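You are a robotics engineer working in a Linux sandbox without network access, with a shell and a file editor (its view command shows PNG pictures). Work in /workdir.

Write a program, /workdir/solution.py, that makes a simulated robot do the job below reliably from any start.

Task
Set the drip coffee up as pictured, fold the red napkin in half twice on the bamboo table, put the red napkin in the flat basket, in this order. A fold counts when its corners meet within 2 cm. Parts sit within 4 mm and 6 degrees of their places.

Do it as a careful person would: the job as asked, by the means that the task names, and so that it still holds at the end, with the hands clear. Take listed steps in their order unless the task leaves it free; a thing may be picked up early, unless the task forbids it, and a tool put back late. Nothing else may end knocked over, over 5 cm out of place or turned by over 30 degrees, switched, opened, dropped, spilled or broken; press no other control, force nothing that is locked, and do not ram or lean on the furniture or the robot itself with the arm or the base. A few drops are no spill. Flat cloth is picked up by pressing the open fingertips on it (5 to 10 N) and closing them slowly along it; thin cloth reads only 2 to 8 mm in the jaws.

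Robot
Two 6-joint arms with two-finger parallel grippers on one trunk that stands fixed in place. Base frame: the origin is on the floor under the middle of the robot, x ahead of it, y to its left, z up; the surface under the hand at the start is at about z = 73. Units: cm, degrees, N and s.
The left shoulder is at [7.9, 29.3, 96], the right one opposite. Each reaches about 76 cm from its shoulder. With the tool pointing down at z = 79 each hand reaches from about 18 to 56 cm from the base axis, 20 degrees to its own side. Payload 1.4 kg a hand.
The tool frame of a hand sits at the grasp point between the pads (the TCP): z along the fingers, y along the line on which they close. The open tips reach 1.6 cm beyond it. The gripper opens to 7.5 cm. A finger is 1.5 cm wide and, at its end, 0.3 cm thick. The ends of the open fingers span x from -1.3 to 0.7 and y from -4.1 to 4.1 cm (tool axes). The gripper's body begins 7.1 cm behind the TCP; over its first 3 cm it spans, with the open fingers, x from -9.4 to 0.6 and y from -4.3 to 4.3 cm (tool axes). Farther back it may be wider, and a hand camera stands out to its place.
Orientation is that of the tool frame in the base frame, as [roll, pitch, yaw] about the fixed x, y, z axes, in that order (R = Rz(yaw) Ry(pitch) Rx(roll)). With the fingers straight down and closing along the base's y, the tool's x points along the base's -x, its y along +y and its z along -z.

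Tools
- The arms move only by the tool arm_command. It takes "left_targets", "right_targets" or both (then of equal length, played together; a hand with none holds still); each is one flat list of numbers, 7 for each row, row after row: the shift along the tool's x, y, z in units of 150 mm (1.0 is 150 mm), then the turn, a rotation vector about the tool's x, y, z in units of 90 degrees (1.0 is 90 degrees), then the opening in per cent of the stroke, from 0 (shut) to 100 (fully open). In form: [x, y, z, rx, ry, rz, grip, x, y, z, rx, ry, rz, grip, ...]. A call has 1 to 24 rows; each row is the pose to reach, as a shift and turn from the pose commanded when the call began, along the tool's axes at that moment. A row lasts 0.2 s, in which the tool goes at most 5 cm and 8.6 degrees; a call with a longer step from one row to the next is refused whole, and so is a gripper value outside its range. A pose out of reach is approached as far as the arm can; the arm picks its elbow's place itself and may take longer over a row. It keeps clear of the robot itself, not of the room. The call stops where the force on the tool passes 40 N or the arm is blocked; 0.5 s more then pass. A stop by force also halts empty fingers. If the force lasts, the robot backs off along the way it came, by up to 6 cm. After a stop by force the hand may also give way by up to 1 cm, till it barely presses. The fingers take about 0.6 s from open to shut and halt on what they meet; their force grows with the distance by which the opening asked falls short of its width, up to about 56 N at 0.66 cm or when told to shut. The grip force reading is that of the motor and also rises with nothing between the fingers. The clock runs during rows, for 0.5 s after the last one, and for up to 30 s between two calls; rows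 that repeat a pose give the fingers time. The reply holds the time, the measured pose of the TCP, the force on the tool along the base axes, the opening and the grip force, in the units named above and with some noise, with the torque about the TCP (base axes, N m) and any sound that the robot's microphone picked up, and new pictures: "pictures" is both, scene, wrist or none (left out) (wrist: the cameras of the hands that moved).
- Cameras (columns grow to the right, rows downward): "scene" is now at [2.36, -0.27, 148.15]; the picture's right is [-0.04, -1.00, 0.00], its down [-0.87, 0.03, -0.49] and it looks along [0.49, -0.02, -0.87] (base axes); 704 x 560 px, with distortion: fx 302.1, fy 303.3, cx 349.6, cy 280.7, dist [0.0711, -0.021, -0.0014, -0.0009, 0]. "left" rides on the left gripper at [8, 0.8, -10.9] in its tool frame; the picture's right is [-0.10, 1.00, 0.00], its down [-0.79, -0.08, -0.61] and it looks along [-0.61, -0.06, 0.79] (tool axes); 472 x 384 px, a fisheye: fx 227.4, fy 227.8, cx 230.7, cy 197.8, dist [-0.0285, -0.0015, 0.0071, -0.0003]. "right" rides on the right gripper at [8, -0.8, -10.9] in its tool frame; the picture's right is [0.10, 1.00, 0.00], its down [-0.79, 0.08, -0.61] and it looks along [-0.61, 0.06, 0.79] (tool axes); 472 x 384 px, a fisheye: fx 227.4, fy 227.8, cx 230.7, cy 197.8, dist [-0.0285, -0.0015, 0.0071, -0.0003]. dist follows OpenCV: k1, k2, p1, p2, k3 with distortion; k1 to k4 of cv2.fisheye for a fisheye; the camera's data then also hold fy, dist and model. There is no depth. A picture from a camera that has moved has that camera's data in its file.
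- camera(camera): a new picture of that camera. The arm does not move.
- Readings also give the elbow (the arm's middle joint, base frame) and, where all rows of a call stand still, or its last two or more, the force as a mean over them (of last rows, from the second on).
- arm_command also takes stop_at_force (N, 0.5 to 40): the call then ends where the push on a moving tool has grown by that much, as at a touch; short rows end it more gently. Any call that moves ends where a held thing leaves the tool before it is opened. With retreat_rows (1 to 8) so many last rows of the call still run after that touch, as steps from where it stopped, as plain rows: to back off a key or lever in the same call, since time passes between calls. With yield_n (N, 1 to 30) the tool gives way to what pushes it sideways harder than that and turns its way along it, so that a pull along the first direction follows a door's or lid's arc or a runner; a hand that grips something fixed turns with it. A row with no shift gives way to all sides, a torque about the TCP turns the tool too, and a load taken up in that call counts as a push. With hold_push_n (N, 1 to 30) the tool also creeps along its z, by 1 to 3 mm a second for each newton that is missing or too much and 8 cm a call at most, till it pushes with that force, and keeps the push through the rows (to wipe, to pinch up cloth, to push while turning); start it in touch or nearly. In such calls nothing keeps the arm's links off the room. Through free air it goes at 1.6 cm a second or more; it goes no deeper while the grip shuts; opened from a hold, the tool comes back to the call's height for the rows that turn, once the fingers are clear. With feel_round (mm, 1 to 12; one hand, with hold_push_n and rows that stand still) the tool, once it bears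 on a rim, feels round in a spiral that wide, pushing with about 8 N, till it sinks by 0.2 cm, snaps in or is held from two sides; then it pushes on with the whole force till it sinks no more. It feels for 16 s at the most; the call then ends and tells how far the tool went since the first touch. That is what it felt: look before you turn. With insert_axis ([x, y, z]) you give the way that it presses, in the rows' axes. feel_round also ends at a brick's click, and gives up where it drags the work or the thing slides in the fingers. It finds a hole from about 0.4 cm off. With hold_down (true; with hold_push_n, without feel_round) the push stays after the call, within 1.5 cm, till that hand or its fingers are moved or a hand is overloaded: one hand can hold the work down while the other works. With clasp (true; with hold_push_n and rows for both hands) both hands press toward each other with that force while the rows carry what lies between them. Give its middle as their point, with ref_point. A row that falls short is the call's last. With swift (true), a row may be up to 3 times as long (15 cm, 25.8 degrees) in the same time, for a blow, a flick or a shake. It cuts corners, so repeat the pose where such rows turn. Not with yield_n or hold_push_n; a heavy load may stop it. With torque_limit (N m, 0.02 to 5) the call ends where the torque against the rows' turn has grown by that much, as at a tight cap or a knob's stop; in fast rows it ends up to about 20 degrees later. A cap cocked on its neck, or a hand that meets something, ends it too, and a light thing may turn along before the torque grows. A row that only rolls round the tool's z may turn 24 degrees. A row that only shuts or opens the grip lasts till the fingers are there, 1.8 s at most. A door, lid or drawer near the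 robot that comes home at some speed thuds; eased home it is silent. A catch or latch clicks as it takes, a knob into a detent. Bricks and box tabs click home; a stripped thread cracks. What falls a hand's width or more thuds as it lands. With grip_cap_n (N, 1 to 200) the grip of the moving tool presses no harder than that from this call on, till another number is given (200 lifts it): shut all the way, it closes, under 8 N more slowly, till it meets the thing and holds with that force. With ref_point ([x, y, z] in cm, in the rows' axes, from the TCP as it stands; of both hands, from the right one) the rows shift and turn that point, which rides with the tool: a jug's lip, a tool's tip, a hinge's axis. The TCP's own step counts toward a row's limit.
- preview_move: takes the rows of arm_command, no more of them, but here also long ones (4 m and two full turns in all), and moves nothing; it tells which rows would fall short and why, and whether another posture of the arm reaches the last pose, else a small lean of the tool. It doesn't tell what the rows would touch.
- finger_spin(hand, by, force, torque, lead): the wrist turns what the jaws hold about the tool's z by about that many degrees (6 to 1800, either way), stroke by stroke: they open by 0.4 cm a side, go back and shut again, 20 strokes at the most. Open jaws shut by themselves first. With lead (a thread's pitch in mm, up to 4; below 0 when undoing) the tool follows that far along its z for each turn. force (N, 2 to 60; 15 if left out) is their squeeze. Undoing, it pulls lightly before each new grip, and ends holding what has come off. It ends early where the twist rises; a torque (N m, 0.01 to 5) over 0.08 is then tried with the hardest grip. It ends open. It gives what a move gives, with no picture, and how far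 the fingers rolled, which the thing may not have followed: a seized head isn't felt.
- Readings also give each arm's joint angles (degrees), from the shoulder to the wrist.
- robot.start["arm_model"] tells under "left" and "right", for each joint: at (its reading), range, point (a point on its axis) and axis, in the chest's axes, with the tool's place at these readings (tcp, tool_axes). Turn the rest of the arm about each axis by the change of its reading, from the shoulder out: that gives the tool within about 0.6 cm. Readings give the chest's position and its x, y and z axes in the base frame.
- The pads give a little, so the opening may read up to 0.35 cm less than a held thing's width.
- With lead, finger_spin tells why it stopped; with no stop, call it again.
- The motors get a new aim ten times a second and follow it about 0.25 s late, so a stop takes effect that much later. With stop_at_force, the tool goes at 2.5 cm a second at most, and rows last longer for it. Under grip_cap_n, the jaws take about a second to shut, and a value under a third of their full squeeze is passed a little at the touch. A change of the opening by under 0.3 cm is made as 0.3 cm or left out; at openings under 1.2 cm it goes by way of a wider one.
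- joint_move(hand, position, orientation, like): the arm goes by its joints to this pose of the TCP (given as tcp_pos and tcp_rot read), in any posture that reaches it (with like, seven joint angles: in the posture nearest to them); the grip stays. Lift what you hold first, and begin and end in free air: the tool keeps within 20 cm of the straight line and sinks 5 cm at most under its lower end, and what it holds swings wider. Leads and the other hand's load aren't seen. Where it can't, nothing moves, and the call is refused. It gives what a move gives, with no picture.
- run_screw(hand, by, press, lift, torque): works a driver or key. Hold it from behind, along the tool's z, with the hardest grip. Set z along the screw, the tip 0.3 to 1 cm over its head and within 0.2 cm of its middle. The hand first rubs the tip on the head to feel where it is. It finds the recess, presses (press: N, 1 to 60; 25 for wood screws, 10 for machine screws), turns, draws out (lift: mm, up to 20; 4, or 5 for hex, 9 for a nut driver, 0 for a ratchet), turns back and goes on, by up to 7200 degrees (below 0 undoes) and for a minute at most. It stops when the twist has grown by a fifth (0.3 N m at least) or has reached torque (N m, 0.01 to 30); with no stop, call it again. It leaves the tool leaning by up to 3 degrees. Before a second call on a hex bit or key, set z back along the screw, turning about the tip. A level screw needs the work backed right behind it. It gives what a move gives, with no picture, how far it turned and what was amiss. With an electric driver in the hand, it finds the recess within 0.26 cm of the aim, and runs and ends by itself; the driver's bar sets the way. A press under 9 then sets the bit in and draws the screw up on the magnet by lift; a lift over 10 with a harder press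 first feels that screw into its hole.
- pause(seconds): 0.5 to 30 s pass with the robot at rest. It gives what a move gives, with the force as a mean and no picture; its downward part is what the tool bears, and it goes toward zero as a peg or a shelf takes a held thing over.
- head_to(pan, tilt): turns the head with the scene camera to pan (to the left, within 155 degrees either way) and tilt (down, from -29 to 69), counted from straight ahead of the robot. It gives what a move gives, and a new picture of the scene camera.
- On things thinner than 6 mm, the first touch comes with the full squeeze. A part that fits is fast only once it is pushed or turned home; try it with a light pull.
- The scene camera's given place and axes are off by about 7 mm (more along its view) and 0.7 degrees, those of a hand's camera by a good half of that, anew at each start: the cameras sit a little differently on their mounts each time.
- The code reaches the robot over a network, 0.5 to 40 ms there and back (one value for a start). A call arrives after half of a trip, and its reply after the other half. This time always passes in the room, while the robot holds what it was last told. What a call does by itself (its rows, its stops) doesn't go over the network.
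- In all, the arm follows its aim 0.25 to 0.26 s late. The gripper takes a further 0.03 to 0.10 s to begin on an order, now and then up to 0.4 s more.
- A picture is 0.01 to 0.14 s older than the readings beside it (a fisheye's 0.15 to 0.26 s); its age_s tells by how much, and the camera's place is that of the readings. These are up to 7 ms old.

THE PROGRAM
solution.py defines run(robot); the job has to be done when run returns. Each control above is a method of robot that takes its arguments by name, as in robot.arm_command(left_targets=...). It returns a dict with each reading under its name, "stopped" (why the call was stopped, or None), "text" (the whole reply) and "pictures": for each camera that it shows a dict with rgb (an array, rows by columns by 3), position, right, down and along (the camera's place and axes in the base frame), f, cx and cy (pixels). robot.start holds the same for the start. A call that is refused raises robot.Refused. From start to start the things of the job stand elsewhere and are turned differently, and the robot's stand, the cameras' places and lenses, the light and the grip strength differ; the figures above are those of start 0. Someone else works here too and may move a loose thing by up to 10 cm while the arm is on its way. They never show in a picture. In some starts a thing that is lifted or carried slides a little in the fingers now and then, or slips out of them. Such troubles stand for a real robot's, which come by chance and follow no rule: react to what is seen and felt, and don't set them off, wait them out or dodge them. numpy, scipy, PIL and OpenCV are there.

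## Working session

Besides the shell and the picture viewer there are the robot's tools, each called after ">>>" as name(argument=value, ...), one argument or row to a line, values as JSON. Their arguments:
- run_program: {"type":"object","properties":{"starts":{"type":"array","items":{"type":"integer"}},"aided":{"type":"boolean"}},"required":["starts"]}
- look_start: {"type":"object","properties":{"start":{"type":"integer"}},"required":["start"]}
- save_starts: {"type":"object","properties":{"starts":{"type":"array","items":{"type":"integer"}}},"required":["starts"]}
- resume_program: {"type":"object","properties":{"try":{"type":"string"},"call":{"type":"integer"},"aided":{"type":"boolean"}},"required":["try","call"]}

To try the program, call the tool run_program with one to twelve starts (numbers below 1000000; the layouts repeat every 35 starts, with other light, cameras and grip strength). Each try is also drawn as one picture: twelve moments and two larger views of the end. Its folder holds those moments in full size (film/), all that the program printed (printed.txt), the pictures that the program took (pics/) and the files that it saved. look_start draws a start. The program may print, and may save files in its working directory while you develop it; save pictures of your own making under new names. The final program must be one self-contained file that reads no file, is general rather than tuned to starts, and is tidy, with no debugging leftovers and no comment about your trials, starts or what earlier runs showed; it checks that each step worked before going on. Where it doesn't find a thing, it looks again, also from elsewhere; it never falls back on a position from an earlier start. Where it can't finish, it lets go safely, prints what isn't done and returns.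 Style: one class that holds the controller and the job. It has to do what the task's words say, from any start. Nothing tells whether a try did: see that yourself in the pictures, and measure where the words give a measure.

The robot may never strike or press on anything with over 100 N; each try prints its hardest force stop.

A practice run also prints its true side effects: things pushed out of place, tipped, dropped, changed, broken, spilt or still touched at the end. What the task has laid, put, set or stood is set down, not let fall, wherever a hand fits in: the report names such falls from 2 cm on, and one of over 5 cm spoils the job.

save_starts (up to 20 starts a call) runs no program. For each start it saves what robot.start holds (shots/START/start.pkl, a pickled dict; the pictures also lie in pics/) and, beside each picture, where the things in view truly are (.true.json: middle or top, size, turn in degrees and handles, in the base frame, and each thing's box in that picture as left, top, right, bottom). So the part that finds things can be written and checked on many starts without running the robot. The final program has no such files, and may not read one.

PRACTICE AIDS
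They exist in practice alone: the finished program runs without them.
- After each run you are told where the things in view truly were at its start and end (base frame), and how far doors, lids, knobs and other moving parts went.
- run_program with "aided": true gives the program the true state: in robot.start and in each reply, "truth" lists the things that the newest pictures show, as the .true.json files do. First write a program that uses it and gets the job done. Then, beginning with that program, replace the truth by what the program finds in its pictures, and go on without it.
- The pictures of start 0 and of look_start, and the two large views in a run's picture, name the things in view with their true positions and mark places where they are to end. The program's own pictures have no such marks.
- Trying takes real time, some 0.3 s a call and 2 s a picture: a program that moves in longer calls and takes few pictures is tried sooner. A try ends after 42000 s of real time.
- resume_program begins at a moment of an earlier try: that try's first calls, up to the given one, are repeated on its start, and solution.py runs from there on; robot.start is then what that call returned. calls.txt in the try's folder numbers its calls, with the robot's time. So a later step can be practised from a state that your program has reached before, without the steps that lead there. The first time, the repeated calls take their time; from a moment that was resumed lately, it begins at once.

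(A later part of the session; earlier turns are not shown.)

```bash
cd /workdir; cat tmp/seq.py tmp/f15.py
```

```text
# seq.py RUN [tags]: napkin offsets (relative to corner 3, packet frame) at the end of each phase
from rp import *
def phases(L):
    S=[];last=''
    for e in L:
        t=e['state']['truth'].get('red napkin');w=e['where']
        if not t or t['lies_open']>.9: continue
        if 'survey' in w: tag={'first_fold':'F1','second_fold':'F2','square_up':'SQ','swivel':'SW','draw_into_basket':'END'}.get(last)
        else:
            last=next((n for n in('first_fold','second_fold','square_up','swivel','draw_into_basket') if n in w),last);tag=None
            if last=='second_fold': tag='opn'+e['cam'][0] if w.endswith('open_toward') else 'pre' if w.endswith('smooth>touch') else 'pin'+e['cam'][0] if w.endswith('pinch>rise') else None
            elif last=='square_up': tag='sqp' if w.endswith('pinch>rise') else 'sqo' if w.endswith('square_up>rise') or w.endswith('open_toward') else None
            elif last=='draw_into_basket': tag='cap' if w.endswith('pinch>rise') else 'cal' if w.endswith('basket>lead') else None
        if not tag: continue
        if S and S[-1][0]==tag: S.pop()
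        S.append((tag,e))
    return S
def offsets(e):
    t=e['state']['truth']['red napkin'];C=np.array(t['own_corners']);one=norm(C[0]-C[1])>20
    a=heading(C[3]-C[2]) if one else heading(C.mean(0)-t['centre'])-45;R=turn(2,a)[:3,:3]
    return one,a,(C-C[3])@R,t
if __name__=='__main__':
  for d in sorted(glob.glob('/workdir/runs/'+sys.argv[1]+'*')):
    L=load(d.split('/')[-1]);o=open(d+'/out.txt').read();k=d.split('start')[-1];print(k,o.split('\n')[0][:70],[l[3:50] for l in o.split('\n') if l[:2]=='>>'][:8])
    for tag,e in phases(L):
        if len(sys.argv)>2 and tag not in sys.argv[2:]: continue
        one,a,C,t=offsets(e);f=lambda v:'%4.1f,%4.1f,%4.1f'%tuple(v)
        if one: print('   %-4s#%d a%3.0f 0-3 %s | 1-2 %s'%(tag,e['i'],a,f(C[0]),f(C[1]-C[2])))
        else: print('   %-4s#%d a%3.0f c0 %s | c1 %s | c2 %s MAX %.1f xy %.1f'%(tag,e['i'],a,f(C[0]),f(C[1]),f(C[2]),norm(C[:,None]-C,axis=2).max(),norm(C[:,None,:2]-C[:,:2],axis=2).max()))
# f15.py RUN tags starts...: one row per start, one column per phase
from seq import *
import subprocess
tags=sys.argv[2].split(',');ims=[]
for k in sys.argv[3:]:
    L=load(sys.argv[1]+'_start'+k);S=dict(phases(L))
    for tag in tags:
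        tag,_,o=tag.partition('@')
        if tag not in S: ims.append(np.zeros((216,240,3),'u1'));continue
        e=L[S[tag]['i']+int(o or 0)];p=pic(e);im=p['rgb'][...,::-1]
        if e['cam']=='scene':
            u=project(p,carry(invert(camera_pose(p)),e['state']['truth']['red napkin']['centre'])).astype(int);im=cv2.resize(im[max(u[1]-54,0):u[1]+54,max(u[0]-60,0):u[0]+60],(240,216),interpolation=cv2.INTER_CUBIC)
        else: im=cv2.resize(im[60:258,125:345][::-1,::-1],(240,216),interpolation=cv2.INTER_CUBIC)
        cv2.putText(im,'%s %s:%d'%(k,tag,e['i']),(3,14),0,.5,(0,0,0),2);ims.append(im)
cv2.imwrite('/workdir/tmp/a.png',mont(ims,len(tags)*(2 if len(tags)<5 else 1)))
```

```bash
cd /workdir/tmp; python3 seq.py 042 F1 pinl opnr opnl pre F2 2>&1 | cut -c1-130
```

```text
840 {} ['the lid has been moved', 'Done.']
   F1  #154 a  9 0-3  0.2,-1.2, 0.0 | 1-2  1.0,-1.8, 0.4
   pinl#160 a 11 0-3  0.5,-0.9, 0.1 | 1-2 -0.1,-1.7, 0.4
   opnr#176 a 23 c0  0.4,-0.3, 0.0 | c1 -3.8,-2.0, 3.7 | c2 -3.4,-0.4, 2.9 MAX 5.8 xy 4.5
   opnl#179 a 19 c0  0.4,-0.1, 0.0 | c1 -0.1,-0.7, 0.4 | c2 -1.9,-0.2, 1.3 MAX 2.6 xy 2.2
   pre #182 a 19 c0  0.4,-0.1, 0.0 | c1 -0.2,-0.8, 0.3 | c2 -1.8,-0.2, 0.9 MAX 2.3 xy 2.2
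   F2  #185 a 19 c0  0.4,-0.0, 0.0 | c1 -0.1,-0.6, 0.2 | c2 -1.6, 0.0, 0.3 MAX 2.0 xy 2.0
843 {'cone': 1.7, 'hold1': (3.6, 2.5), 'bias1': (-0.4, 1.5), 'hang': 1} ['Done.']
   F1  #103 a  9 0-3 -1.0, 0.1, 0.4 | 1-2  0.2,-0.8, 0.7
   pinl#109 a 11 0-3 -0.8, 0.7, 0.0 | 1-2 -0.1, 0.0, 1.3
   opnr#125 a 18 c0 -0.7, 1.2, 0.0 | c1 -5.0, 0.3, 4.5 | c2 -5.1,-0.0, 3.2 MAX 6.7 xy 5.1
   opnl#128 a 12 c0 -0.8, 1.3, 0.0 | c1 -0.8, 0.4, 0.7 | c2 -2.3, 0.4, 0.8 MAX 2.4 xy 2.3
   pre #131 a 13 c0 -0.8, 1.4, 0.0 | c1 -0.8, 0.5, 0.7 | c2 -2.1, 0.5, 0.8 MAX 2.3 xy 2.2
   F2  #134 a 13 c0 -0.8, 1.3, 0.0 | c1 -0.8, 0.5, 0.2 | c2 -2.1, 0.9, 0.3 MAX 2.4 xy 2.3
846 {'cone': 1.7, 'hold1': (3.6, 2.5), 'bias1': (-0.4, 1.5)} ['the pot is not between the fingers', 'the pot is not between the fi
   F1  #141 a  9 0-3 -0.2,-1.7, 0.3 | 1-2  1.5,-0.7, 0.1
   pinl#147 a 12 0-3 -0.1,-1.7, 0.3 | 1-2  0.1,-0.0, 0.2
   F2  #154 a  9 0-3 -0.1,-1.7, 0.3 | 1-2  1.3, 0.1, 0.9
   pinl#160 a 10 0-3  0.0,-1.7, 0.3 | 1-2  1.7, 0.3, 1.8
   opnr#176 a  7 c0  0.2,-1.7, 0.4 | c1 -4.4, 0.7, 2.5 | c2 -6.0, 0.2, 1.0 MAX 6.5 xy 6.5
   opnl#179 a  4 c0  0.1,-1.3, 0.2 | c1 -1.9, 0.9, 0.0 | c2 -3.3, 0.2, 2.4 MAX 4.3 xy 3.7
   pre #182 a  4 c0  0.1,-1.3, 0.1 | c1 -2.0, 0.9, 0.0 | c2 -3.2, 0.2, 2.3 MAX 4.3 xy 3.6
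   F2  #185 a  3 c0  0.0,-1.2, 0.0 | c1 -2.0, 1.0, 0.0 | c2 -1.8, 1.1, 1.3 MAX 3.2 xy 3.0
849 {} ['Done.']
   F1  #118 a 10 0-3 -1.2,-0.1, 0.3 | 1-2  0.4,-2.0, 0.4
   pinl#124 a 11 0-3 -1.1,-0.1, 0.3 | 1-2 -0.4,-2.4, 2.5
   opnr#140 a 21 c0 -0.9, 0.5, 0.2 | c1 -4.6,-1.7, 4.3 | c2 -4.3, 0.2, 1.4 MAX 6.5 xy 4.9
   opnl#143 a 17 c0 -1.0, 0.5, 0.1 | c1  0.1,-1.5, 0.5 | c2 -4.1, 0.4, 1.5 MAX 4.6 xy 4.5
   pre #146 a 17 c0 -0.9, 0.4, 0.1 | c1  0.1,-1.6, 0.5 | c2 -4.0, 0.4, 1.6 MAX 4.7 xy 4.6
   F2  #149 a 15 c0 -1.1, 0.6, 0.1 | c1  0.1,-1.4, 0.4 | c2 -1.6, 0.4, 1.2 MAX 2.7 xy 2.6
852 {'cone': 1.7, 'hold1': (3.6, 2.5), 'bias1': (-0.4, 1.5), 'hang': 1} ['the napkin does not lie in the basket', 'Not done: putti
   F1  #119 a  9 0-3  0.1,-2.0, 0.0 | 1-2  2.6,-0.5, 0.1
   pinl#125 a 11 0-3  0.3,-2.1, 0.0 | 1-2  0.5, 0.6,-2.2
   opnr#141 a 18 c0  0.3,-0.9, 0.0 | c1 -2.5,-2.2, 1.2 | c2 -4.5,-1.1, 2.7 MAX 5.6 xy 4.9
   opnl#144 a 12 c0  0.4,-0.9, 0.0 | c1 -2.2,-2.3, 1.2 | c2 -0.8,-2.5, 1.4 MAX 3.4 xy 3.2
   pre #147 a 14 c0  0.4,-1.1, 0.1 | c1 -2.4,-2.5, 1.1 | c2 -1.7,-1.9, 1.8 MAX 3.6 xy 3.4
   F2  #150 a 12 c0  0.5,-0.2, 0.0 | c1 -2.2,-2.4, 0.5 | c2 -0.3,-2.9, 0.4 MAX 3.5 xy 3.5
853 {'hang': 1} ['Done.']
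   F1  #114 a 11 0-3  0.2,-0.6, 0.3 | 1-2  0.9,-1.6, 0.7
   pinl#120 a 15 0-3  0.4,-0.7, 0.1 | 1-2  0.1, 0.3,-0.2
   opnr#136 a 20 c0  0.4,-0.1, 0.0 | c1 -3.5,-1.0, 3.2 | c2 -3.6,-1.2, 3.5 MAX 5.4 xy 4.1
   opnl#139 a 16 c0  0.4,-0.0, 0.0 | c1  0.0,-0.6, 0.8 | c2 -0.4,-0.5, 1.0 MAX 1.4 xy 1.0
   pre #142 a 15 c0  0.5,-0.0, 0.0 | c1  0.0,-0.6, 0.7 | c2 -0.4,-0.5, 1.0 MAX 1.5 xy 1.1
   F2  #145 a 15 c0  0.4, 0.2, 0.0 | c1  0.1,-0.5, 0.2 | c2 -0.4,-0.2, 0.3 MAX 0.9 xy 0.8
854 {'cone': 1.7, 'hold1': (3.6, 2.5), 'bias1': (-0.4, 1.5)} ['Done.']
   F1  #111 a  9 0-3 -0.3,-1.0, 0.1 | 1-2  0.9,-0.9, 0.9
   pinl#117 a 10 0-3 -0.2,-0.6, 0.1 | 1-2  0.3,-1.6, 1.7
   opnr#133 a 18 c0 -0.3, 0.1, 0.1 | c1 -4.4,-1.4, 4.2 | c2 -4.0, 0.2, 2.2 MAX 6.2 xy 4.6
   opnl#136 a 16 c0 -0.3, 0.3, 0.0 | c1 -0.8, 0.4, 0.4 | c2 -2.8, 0.7, 0.9 MAX 3.0 xy 2.9
   pre #139 a 16 c0 -0.4, 0.4, 0.0 | c1 -0.9, 0.4, 0.3 | c2 -2.6, 1.0, 1.0 MAX 3.0 xy 2.8
   F2  #142 a 16 c0 -0.4, 0.4, 0.0 | c1 -0.9, 0.4, 0.3 | c2 -2.5, 1.0, 0.4 MAX 2.7 xy 2.7
858 {} ['the tumbler has been moved', 'Done.']
   F1  #117 a 10 0-3  0.2,-1.2, 0.4 | 1-2  1.0,-1.9, 0.2
   pinl#123 a 12 0-3  0.3,-0.8, 0.2 | 1-2  0.4,-0.9,-0.6
   opnr#139 a 20 c0  0.4,-0.4, 0.1 | c1 -3.6,-1.1, 1.7 | c2 -13.3,-8.9, 1.7 MAX 16.2 xy 16.2
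   opnl#142 a 19 c0  0.4,-0.4, 0.1 | c1 -2.2,-0.6, 1.6 | c2 -13.3,-9.0, 1.6 MAX 16.3 xy 16.2
   pre #145 a 18 c0  0.3,-0.3, 0.0 | c1 -2.2,-0.4, 1.4 | c2 -13.3,-8.9, 1.6 MAX 16.2 xy 16.1
   F2  #148 a 18 c0  0.3, 0.1, 0.0 | c1 -1.1, 0.2, 1.1 | c2 -13.3,-9.0, 1.6 MAX 16.4 xy 16.3
861 {'cone': 1.7, 'hold1': (3.6, 2.5), 'bias1': (-0.4, 1.5)} ['Done.']
   F1  #107 a 10 0-3 -0.2,-1.3, 0.2 | 1-2  3.0, 0.6, 0.0
   pinl#113 a 12 0-3 -0.1,-1.1, 0.2 | 1-2  0.1, 0.6, 0.1
   opnr#129 a 23 c0 -0.1,-0.3, 0.1 | c1 -4.1, 0.4, 3.3 | c2 -4.3,-0.1, 3.2 MAX 5.4 xy 4.3
   opnl#132 a 17 c0 -0.1,-0.2, 0.1 | c1 -0.6, 0.7, 0.1 | c2 -1.1,-0.5, 1.1 MAX 1.6 xy 1.3
   pre #135 a 17 c0 -0.1,-0.2, 0.1 | c1 -0.6, 0.7, 0.1 | c2 -1.1,-0.5, 1.2 MAX 1.7 xy 1.3
   F2  #138 a 18 c0  0.0,-0.2, 0.0 | c1 -0.7, 1.1, 0.2 | c2 -0.6,-0.1, 0.3 MAX 1.5 xy 1.5
864 {'hang': 1} ['the server is not between the fingers', 'the server is not between the fingers', 'the server is not between the 
   F1  #193 a  7 0-3 -0.1,-1.1, 0.4 | 1-2  0.9,-2.1, 0.1
   pinl#199 a  9 0-3  0.0,-1.1, 0.4 | 1-2  0.1, 0.2, 0.0
   opnr#215 a 15 c0  0.2,-0.3, 0.0 | c1 -4.4,-0.6, 2.4 | c2 -4.4,-0.7, 2.5 MAX 5.3 xy 4.7
   opnl#218 a  7 c0  0.2,-0.0, 0.0 | c1 -1.1,-1.3, 0.7 | c2 -1.7,-2.2, 0.5 MAX 2.9 xy 2.9
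   pre #221 a  8 c0  0.1,-0.0, 0.0 | c1 -1.3,-1.1, 0.8 | c2 -1.9,-1.9, 0.7 MAX 2.8 xy 2.7
   F2  #224 a  7 c0  0.1, 0.1, 0.0 | c1 -1.2,-0.9, 0.5 | c2 -1.4,-1.3, 0.5 MAX 2.1 xy 2.1
869 {'hang': 1} ['the phin has been moved', 'Done.']
   F1  #134 a  7 0-3  0.9,-1.4, 0.4 | 1-2  1.7,-0.2, 0.3
   pinl#140 a  9 0-3  0.9,-0.9, 0.3 | 1-2 -0.2, 1.4, 0.0
   opnr#156 a 17 c0  1.0, 0.2, 0.1 | c1 -2.0, 0.4, 2.7 | c2 -2.9,-0.8, 2.9 MAX 4.9 xy 4.0
   opnl#159 a  8 c0  1.0, 0.4, 0.1 | c1  1.3,-1.9, 2.8 | c2  0.1,-1.8, 2.2 MAX 3.6 xy 2.4
   pre #162 a 10 c0  1.0, 0.3, 0.1 | c1  2.1,-1.5, 2.0 | c2 -1.0,-1.5, 3.1 MAX 4.0 xy 3.0
   F2  #165 a  8 c0  0.9, 0.4, 0.0 | c1  2.6,-0.2, 0.9 | c2  1.8,-1.7, 1.3 MAX 2.8 xy 2.6
874 {'cone': 1.7, 'hold1': (3.6, 2.5), 'bias1': (-0.4, 1.5), 'hang': 1} ['Done.']
   F1  #116 a  9 0-3  0.4,-1.5, 0.0 | 1-2  1.8, 0.1, 0.2
   pinl#122 a 10 0-3  0.9,-1.5, 0.1 | 1-2 -0.2,-0.3, 1.8
   opnr#138 a 17 c0  0.9,-0.2, 0.0 | c1 -2.6,-0.4, 3.5 | c2 -2.7,-0.7, 1.7 MAX 5.0 xy 3.7
   opnl#141 a 10 c0  0.9, 0.0, 0.0 | c1  0.9, 0.0, 0.1 | c2  0.2,-1.3, 2.5 MAX 2.9 xy 1.5
   pre #144 a 10 c0  0.9,-0.1, 0.0 | c1  1.0,-0.1, 0.1 | c2 -0.2,-1.3, 2.8 MAX 3.3 xy 1.7
   F2  #147 a  9 c0  0.9, 0.1, 0.0 | c1  0.9, 0.2, 0.1 | c2  1.7,-1.5, 0.5 MAX 2.3 xy 2.2
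```

```bash
cd /workdir/tmp; python3 seq.py 041 F1 opnl pre F2 2>&1 | cut -c1-130; grep -n "w[0-9]" ../runs/042_start840/out.txt | awk '{print $2,$3,$4}' | awk '{if($3!=l)print; l=$3}' | sed -n '/fold/,$p' | head -70 | tr '\n' ';'
```

```text
805 {'tests': 'oc'} ['Done.']
   F1  #32 a  9 0-3  0.1,-1.6, 0.0 | 1-2  0.6,-3.1, 0.1
   opnl#57 a  9 c0  0.0,-0.6, 0.0 | c1  0.6,-1.8, 2.4 | c2 -1.5,-0.3, 2.2 MAX 3.1 xy 2.6
   pre #60 a  9 c0  0.1,-0.6, 0.0 | c1  0.8,-1.9, 2.2 | c2 -1.0, 0.5, 1.6 MAX 3.0 xy 3.0
   F2  #63 a  8 c0  0.1,-0.5, 0.0 | c1  1.4,-1.6, 0.8 | c2 -0.3, 0.9, 0.0 MAX 3.2 xy 3.0
   opnl#72 a  9 c0 -0.4,-0.0, 0.0 | c1  0.1,-0.8, 0.7 | c2 -0.3, 0.6, 0.4 MAX 1.5 xy 1.4
   F2  #74 a 10 c0 -0.4,-0.0, 0.0 | c1  0.1,-0.7, 0.6 | c2 -0.3, 0.7, 0.4 MAX 1.4 xy 1.4
   opnl#83 a 14 c0 -0.2,-0.1, 0.1 | c1  0.3, 0.7, 0.1 | c2 -1.4, 2.7, 0.0 MAX 3.0 xy 3.0
   F2  #85 a 14 c0 -0.2,-0.0, 0.1 | c1  0.3, 0.7, 0.1 | c2 -1.4, 2.7, 0.0 MAX 3.0 xy 3.0
806 {'tests': 'Lco', 'inset2': (2.8, 1.2)} ['the arm did not get to where it was sent', 'the arm did not get to where it was sent'
   F1  #40 a  8 0-3  0.1,-1.0, 0.2 | 1-2  0.9,-1.0, 0.1
   opnl#65 a 17 c0  0.1,-0.1, 0.0 | c1 -0.6, 0.4, 0.0 | c2 -1.9, 0.8, 1.5 MAX 2.7 xy 2.2
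   pre #68 a 17 c0  0.1,-0.1, 0.0 | c1 -0.5, 0.4, 0.0 | c2 -1.7, 0.9, 0.9 MAX 2.2 xy 2.1
   F2  #71 a 17 c0  0.1,-0.1, 0.0 | c1 -0.3, 0.5, 0.1 | c2 -1.3, 1.0, 0.1 MAX 1.7 xy 1.7
   opnl#83 a 10 c0  0.0, 0.1, 0.0 | c1 -0.4, 0.3, 0.1 | c2 -2.0, 1.8, 0.0 MAX 2.7 xy 2.7
   F2  #85 a 11 c0  0.0, 0.1, 0.0 | c1 -0.4, 0.3, 0.2 | c2 -2.0, 1.8, 0.0 MAX 2.7 xy 2.7
807 {'tests': 'FsLc', 'lift4': 0.1, 'deep3': 3.8} ['                                              ^']
   F1  #40 a  8 0-3 -0.1,-0.6, 0.3 | 1-2  0.6,-2.3, 0.1
   opnl#65 a 19 c0  0.1, 0.1, 0.3 | c1  1.0,-0.1, 1.6 | c2 -1.8,-0.0, 1.9 MAX 2.8 xy 2.8
   pre #68 a 19 c0  0.1, 0.1, 0.1 | c1  1.4,-0.0, 0.2 | c2 -1.5, 0.1, 1.9 MAX 3.4 xy 2.9
   F2  #71 a 17 c0  0.1, 0.1, 0.1 | c1  1.4, 0.1, 0.3 | c2  0.7, 0.2, 1.0 MAX 1.4 xy 1.4
   opnl#83 a 16 c0  0.1, 0.1, 0.1 | c1  1.0,-0.2, 0.3 | c2 -0.4, 0.3, 1.3 MAX 1.8 xy 1.5
   F2  #85 a 16 c0  0.1, 0.1, 0.1 | c1  1.0,-0.2, 0.3 | c2 -0.4, 0.3, 1.3 MAX 1.8 xy 1.5
808 {'tests': 'oc'} ['Done.']
   F1  #34 a  8 0-3  0.3,-1.6, 0.2 | 1-2  0.9,-3.5, 0.1
   opnl#59 a  7 c0  0.4,-0.6, 0.0 | c1 -1.0,-3.4, 1.8 | c2 -11.1,-4.1, 1.0 MAX 12.1 xy 12.0
   pre #62 a 10 c0  0.3,-0.6, 0.0 | c1 -1.9,-2.0, 3.0 | c2 -11.4,-3.3, 0.8 MAX 12.1 xy 12.1
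   F2  #65 a 10 c0  0.3,-0.4, 0.0 | c1 -0.7,-1.2, 1.8 | c2 -11.6,-3.2, 0.7 MAX 12.2 xy 12.2
   opnl#74 a 14 c0  0.1,-0.1, 0.5 | c1 -1.4,-0.1, 1.7 | c2 -12.1,-2.4, 0.4 MAX 12.4 xy 12.4
   F2  #76 a 14 c0  0.1,-0.1, 0.5 | c1 -1.4,-0.1, 1.7 | c2 -12.1,-2.4, 0.4 MAX 12.4 xy 12.4
   opnl#85 a 15 c0  0.2, 0.0, 0.3 | c1 -1.7, 0.6, 1.6 | c2 -12.3,-3.2, 0.7 MAX 12.9 xy 12.9
   F2  #87 a 17 c0  0.1,-0.0, 0.4 | c1 -1.7, 0.5, 1.6 | c2 -12.5,-2.7, 0.7 MAX 12.9 xy 12.9
811 {'tests': 'Lco', 'inset2': (2.8, 1.2)} ['the fingers did not catch the napkin', '                                             
   F1  #34 a 10 0-3  0.8,-1.4, 0.4 | 1-2  1.6,-2.6, 0.1
   opnl#59 a 22 c0 -0.0, 0.4, 0.0 | c1 -3.1, 1.2, 0.3 | c2 -9.0,-0.4, 1.1 MAX 9.1 xy 9.0
   pre #62 a 23 c0 -0.1, 0.6, 0.0 | c1 -3.1, 1.4, 0.2 | c2 -9.0,-0.2, 0.4 MAX 9.0 xy 9.0
   F2  #65 a 23 c0 -0.1, 0.7, 0.0 | c1 -3.1, 1.4, 0.2 | c2 -9.1,-0.1, 0.7 MAX 9.1 xy 9.1
   opnl#77 a 12 c0  0.1, 0.8, 0.0 | c1 -2.9, 2.1, 0.4 | c2 -9.1, 0.9, 1.1 MAX 9.2 xy 9.2
   F2  #79 a 12 c0  0.1, 0.8, 0.0 | c1 -2.9, 2.1, 0.4 | c2 -9.1, 0.9, 1.1 MAX 9.2 xy 9.2
812 {'tests': 'FsLc', 'lift4': 0.1, 'deep3': 3.8} ['                                              ^']
   F1  #40 a  2 0-3 -0.2,-0.6, 0.1 | 1-2  0.8,-0.5, 0.1
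   opnl#65 a  7 c0 -0.0, 0.7, 0.0 | c1 -0.3,-0.1, 0.4 | c2 -1.3,-0.9, 0.6 MAX 2.1 xy 2.0
   pre #68 a  7 c0 -0.0, 0.7, 0.0 | c1 -0.2,-0.2, 0.3 | c2 -1.3,-0.8, 0.6 MAX 2.1 xy 2.0
   F2  #71 a  6 c0 -0.0, 0.8, 0.0 | c1 -0.2,-0.1, 0.4 | c2  0.4,-1.6, 0.2 MAX 2.4 xy 2.4
   opnl#83 a  7 c0 -0.0, 0.7, 0.0 | c1 -0.1,-0.2, 0.2 | c2 -1.2,-0.5, 0.5 MAX 1.7 xy 1.6
   F2  #85 a  7 c0 -0.0, 0.7, 0.0 | c1 -0.1,-0.2, 0.2 | c2 -1.2,-0.5, 0.5 MAX 1.7 xy 1.6
814 {'tests': 'oc'} ['                                              ^']
   F1  #40 a  9 0-3 -0.8,-1.0, 0.3 | 1-2  0.4,-2.7, 0.1
   opnl#65 a 14 c0 -0.4, 0.0, 0.5 | c1 -0.6,-1.7, 2.4 | c2 -4.3, 0.6, 0.8 MAX 4.6 xy 4.3
   pre #68 a 14 c0 -0.4,-0.0, 0.6 | c1 -0.7,-1.6, 2.6 | c2 -4.6, 0.7, 1.2 MAX 4.8 xy 4.6
   F2  #71 a 11 c0 -0.4, 0.1, 0.4 | c1  0.1,-1.6, 0.7 | c2 -1.5, 0.9, 0.4 MAX 3.0 xy 3.0
   opnl#80 a  8 c0 -0.6,-0.2, 1.3 | c1 -0.6,-0.6, 1.1 | c2 -1.2, 0.8, 0.9 MAX 1.7 xy 1.5
   F2  #82 a  8 c0 -0.6,-0.2, 1.3 | c1 -0.6,-0.6, 1.1 | c2 -1.2, 0.8, 0.9 MAX 1.7 xy 1.5
821 {'tests': 'Lco', 'inset2': (2.8, 1.2)} ['Done.']
   F1  #34 a 11 0-3 -0.5,-0.2, 0.4 | 1-2  1.0,-2.9, 0.1
   opnl#59 a  6 c0 -0.6, 0.7, 0.0 | c1 -0.5,-2.1, 1.4 | c2 -2.1, 0.3, 0.6 MAX 3.1 xy 2.8
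   pre #62 a  6 c0 -0.6, 0.7, 0.0 | c1 -1.3,-1.5, 2.2 | c2 -2.4, 0.6, 0.6 MAX 3.1 xy 2.4
   F2  #65 a  5 c0 -0.6, 1.0, 0.0 | c1 -0.3,-2.1, 1.4 | c2 -2.3, 0.7, 0.0 MAX 3.7 xy 3.5
   opnl#77 a -2 c0 -0.5, 1.3, 0.0 | c1 -0.7,-0.5, 1.9 | c2 -3.4, 1.5, 0.0 MAX 3.9 xy 3.8
   F2  #79 a -2 c0 -0.5, 1.3, 0.0 | c1 -0.7,-0.5, 1.9 | c2 -3.4, 1.5, 0.0 MAX 3.9 xy 3.8
   opnl#88 a-10 c0 -0.1,-1.2, 0.2 | c1 -1.5,-1.9, 2.5 | c2 -1.0,-0.1, 0.6 MAX 3.5 xy 2.4
   F2  #90 a-10 c0 -0.2,-1.2, 0.2 | c1 -1.3,-1.3, 2.3 | c2 -1.1, 0.0, 0.5 MAX 3.0 xy 1.9
826 {'tests': 'FsLc', 'lift4': 0.1, 'deep3': 3.8} ['                                              ^']
   F1  #34 a  8 0-3  0.3,-1.4, 0.5 | 1-2  0.8,-0.7, 0.1
   opnl#59 a 12 c0  0.5,-0.5, 0.1 | c1 -0.5, 0.9, 0.6 | c2 -3.3, 1.5, 0.7 MAX 4.4 xy 4.4
   pre #62 a 12 c0  0.5,-0.5, 0.0 | c1 -0.4, 0.9, 0.5 | c2 -3.4, 1.6, 0.9 MAX 4.6 xy 4.5
   F2  #65 a 13 c0  0.4,-0.3, 0.0 | c1 -0.1, 0.8, 0.6 | c2 -3.2, 1.9, 0.2 MAX 4.2 xy 4.2
   opnl#77 a 14 c0  0.5,-0.2, 0.0 | c1 -0.6, 1.2, 0.6 | c2 -3.4, 2.2, 0.2 MAX 4.5 xy 4.5
   F2  #79 a 14 c0  0.5,-0.2, 0.0 | c1 -0.6, 1.2, 0.6 | c2 -3.4, 2.2, 0.2 MAX 4.5 xy 4.5
   opnl#91 a  9 c0  0.4,-0.1, 0.0 | c1 -1.0, 1.6, 0.5 | c2 -4.2, 3.2, 0.2 MAX 5.6 xy 5.6
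831 {'tests': 'oc'} ['                                              ^']
   F1  #40 a  8 0-3  0.2,-2.0, 0.0 | 1-2  1.4,-1.6, 0.1
   opnl#65 a 14 c0  0.7,-0.8, 0.0 | c1 -1.4, 0.2, 0.1 | c2 -2.0, 1.5, 0.0 MAX 3.6 xy 3.6
   pre #68 a 14 c0  0.7,-0.8, 0.0 | c1 -1.4, 0.3, 0.0 | c2 -1.7, 1.5, 0.2 MAX 3.4 xy 3.4
   F2  #71 a 13 c0  0.8,-0.7, 0.0 | c1 -1.5, 0.5, 0.0 | c2  0.2, 1.3, 0.0 MAX 2.6 xy 2.6
   opnl#80 a  9 c0  0.6,-0.5, 0.4 | c1 -1.4,-0.1,-0.4 | c2  0.0, 0.2, 0.0 MAX 2.2 xy 2.1
   F2  #82 a  9 c0  0.6,-0.5, 0.4 | c1 -1.4,-0.1,-0.4 | c2  0.0, 0.2, 0.0 MAX 2.2 xy 2.1
834 {'tests': 'Lco', 'inset2': (2.8, 1.2)} ['                                              ^']
   F1  #40 a 11 0-3 -0.4,-0.7, 0.2 | 1-2  0.9, 0.1, 0.2
   opnl#65 a 14 c0  0.3, 0.2, 0.1 | c1  0.4,-2.6, 4.7 | c2 -0.8,-0.9, 2.9 MAX 5.4 xy 2.8
   pre #68 a 18 c0  0.2, 0.3, 0.0 | c1  3.8, 0.5, 0.2 | c2 -4.1,-0.5, 2.3 MAX 8.2 xy 7.9
   F2  #71 a 11 c0  0.3, 0.3, 0.0 | c1  4.1, 1.1, 0.2 | c2  1.7,-1.5, 0.5 MAX 4.2 xy 4.2
   opnl#83 a -1 c0  0.2, 0.5, 0.0 | c1  3.2, 1.8, 0.3 | c2  1.8, 0.4, 0.3 MAX 3.6 xy 3.6
   F2  #85 a -1 c0  0.2, 0.5, 0.0 | c1  3.2, 1.8, 0.3 | c2  1.7, 0.4, 0.3 MAX 3.6 xy 3.6
838 {'tests': 'FsLc', 'lift4': 0.1, 'deep3': 3.8} ['                                              ^']
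   F1  #34 a  9 0-3 -0.2,-0.6, 0.7 | 1-2  0.6,-0.6, 0.3
   opnl#59 a 17 c0 -1.6, 2.0, 0.0 | c1 -2.6, 1.8, 1.6 | c2 -16.4,-3.7, 1.6 MAX 16.9 xy 16.8
   pre #62 a 16 c0 -1.5, 2.0, 0.0 | c1 -2.4, 1.7, 1.5 | c2 -16.4,-3.7, 1.6 MAX 16.9 xy 16.8
   F2  #65 a 18 c0 -1.6, 2.2, 0.0 | c1 -2.3, 2.1, 0.8 | c2 -16.5,-3.4, 1.6 MAX 17.0 xy 16.9
   opnl#77 a 12 c0 -1.6, 2.1, 0.0 | c1 -2.2, 2.1, 1.0 | c2 -14.6,-3.4, 0.6 MAX 15.0 xy 15.0
   F2  #79 a 12 c0 -1.6, 2.1, 0.0 | c1 -2.2, 2.1, 1.0 | c2 -14.6,-3.4, 0.6 MAX 15.0 xy 15.0
t382 w1900 first_fold>pinch>travel;t396 w1954 first_fold>pinch;t399 w1965 first_fold>pinch>nudge;t402 w1990 first_fold>pinch>press;t405 w2043 first_fold>pinch>pressed>pressed;t410 w2107 first_fold>pinch;t412 w2133 first_fold>pinch>rise;t419 w2216 first_fold>lead;t447 w2522 first_fold>align>nudge;t448 w2535 first_fold>open_toward;t451 w2545 first_fold>retire>rise;t454 w2556 first_fold>retire>lead;t459 w2570 find_napkin>survey>park>travel;t470 w2605 second_fold>pinch>travel;t472 w2611 second_fold>pinch;t477 w2644 second_fold>pinch>press;t481 w2685 second_fold>pinch>pressed>pressed;t485 w2746 second_fold>pinch;t487 w2776 second_fold>pinch>rise;t490 w2813 second_fold;t497 w2935 second_fold>pinch>travel;t499 w2975 second_fold>pinch;t502 w3022 second_fold>pinch>nudge;t504 w3068 second_fold>pinch>press;t507 w3129 second_fold>pinch>pressed>pressed;t511 w3225 second_fold>pinch;t513 w3262 second_fold>pinch>rise;t521 w3418 second_fold>lead;t532 w3617 second_fold>align>nudge;t535 w3668 second_fold>open_toward;t537 w3708 second_fold>retire>rise;t540 w3758 second_fold>retire>lead;t542 w3781 second_fold>lead;t544 w3809 second_fold>open_toward;t546 w3819 second_fold>retire>rise;t548 w3827 second_fold>smooth>touch;t556 w3940 second_fold>smooth;t559 w3968 second_fold>retire>rise;t562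 w3982 second_fold>retire>lead;t566 w3997 find_napkin>survey>park>travel;t577 w4043 square_up>take_corners>pinch>travel;t579 w4053 square_up>take_corners>pinch;t582 w4066 square_up>take_corners>pinch>nudge;t585 w4094 square_up>take_corners>pinch>press;t593 w4215 square_up>take_corners>pinch>pressed>pressed;t605 w4408 square_up>take_corners>pinch;t607 w4437 square_up>take_corners>pinch>rise;t611 w4496 square_up>lead;t613 w4516 square_up>open_toward;t616 w4530 square_up>rise;t617 w4534 square_up>touch;t620 w4550 square_up>touch>align>nudge;t622 w4576 square_up>touch;t625 w4591 square_up>retire>rise;t628 w4597 square_up>retire>lead;t631 w4604 share_in_basket>find_napkin>survey>park>travel;t638 w4620 line_up>swivel>travel;t640 w4626 line_up>swivel;t642 w4646 line_up>swivel>press;t649 w4714 line_up>swivel;t651 w4743 line_up>swivel>press;t659 w4854 line_up>swivel;t662 w4875 line_up>swivel>retire>rise;t665 w4882 line_up>swivel>retire>lead;t669 w4891 line_up>find_napkin>survey>park>travel;t677 w4911 draw_into_basket>take_corners>pinch>travel;t679 w4917 draw_into_basket>take_corners>pinch;t682 w4926 draw_into_basket>take_corners>pinch>nudge;t684 w4941 draw_into_basket>take_corners>pinch>press;t696 w5046 draw_into_basket>take_corners>pinch>pressed>pressed;
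```

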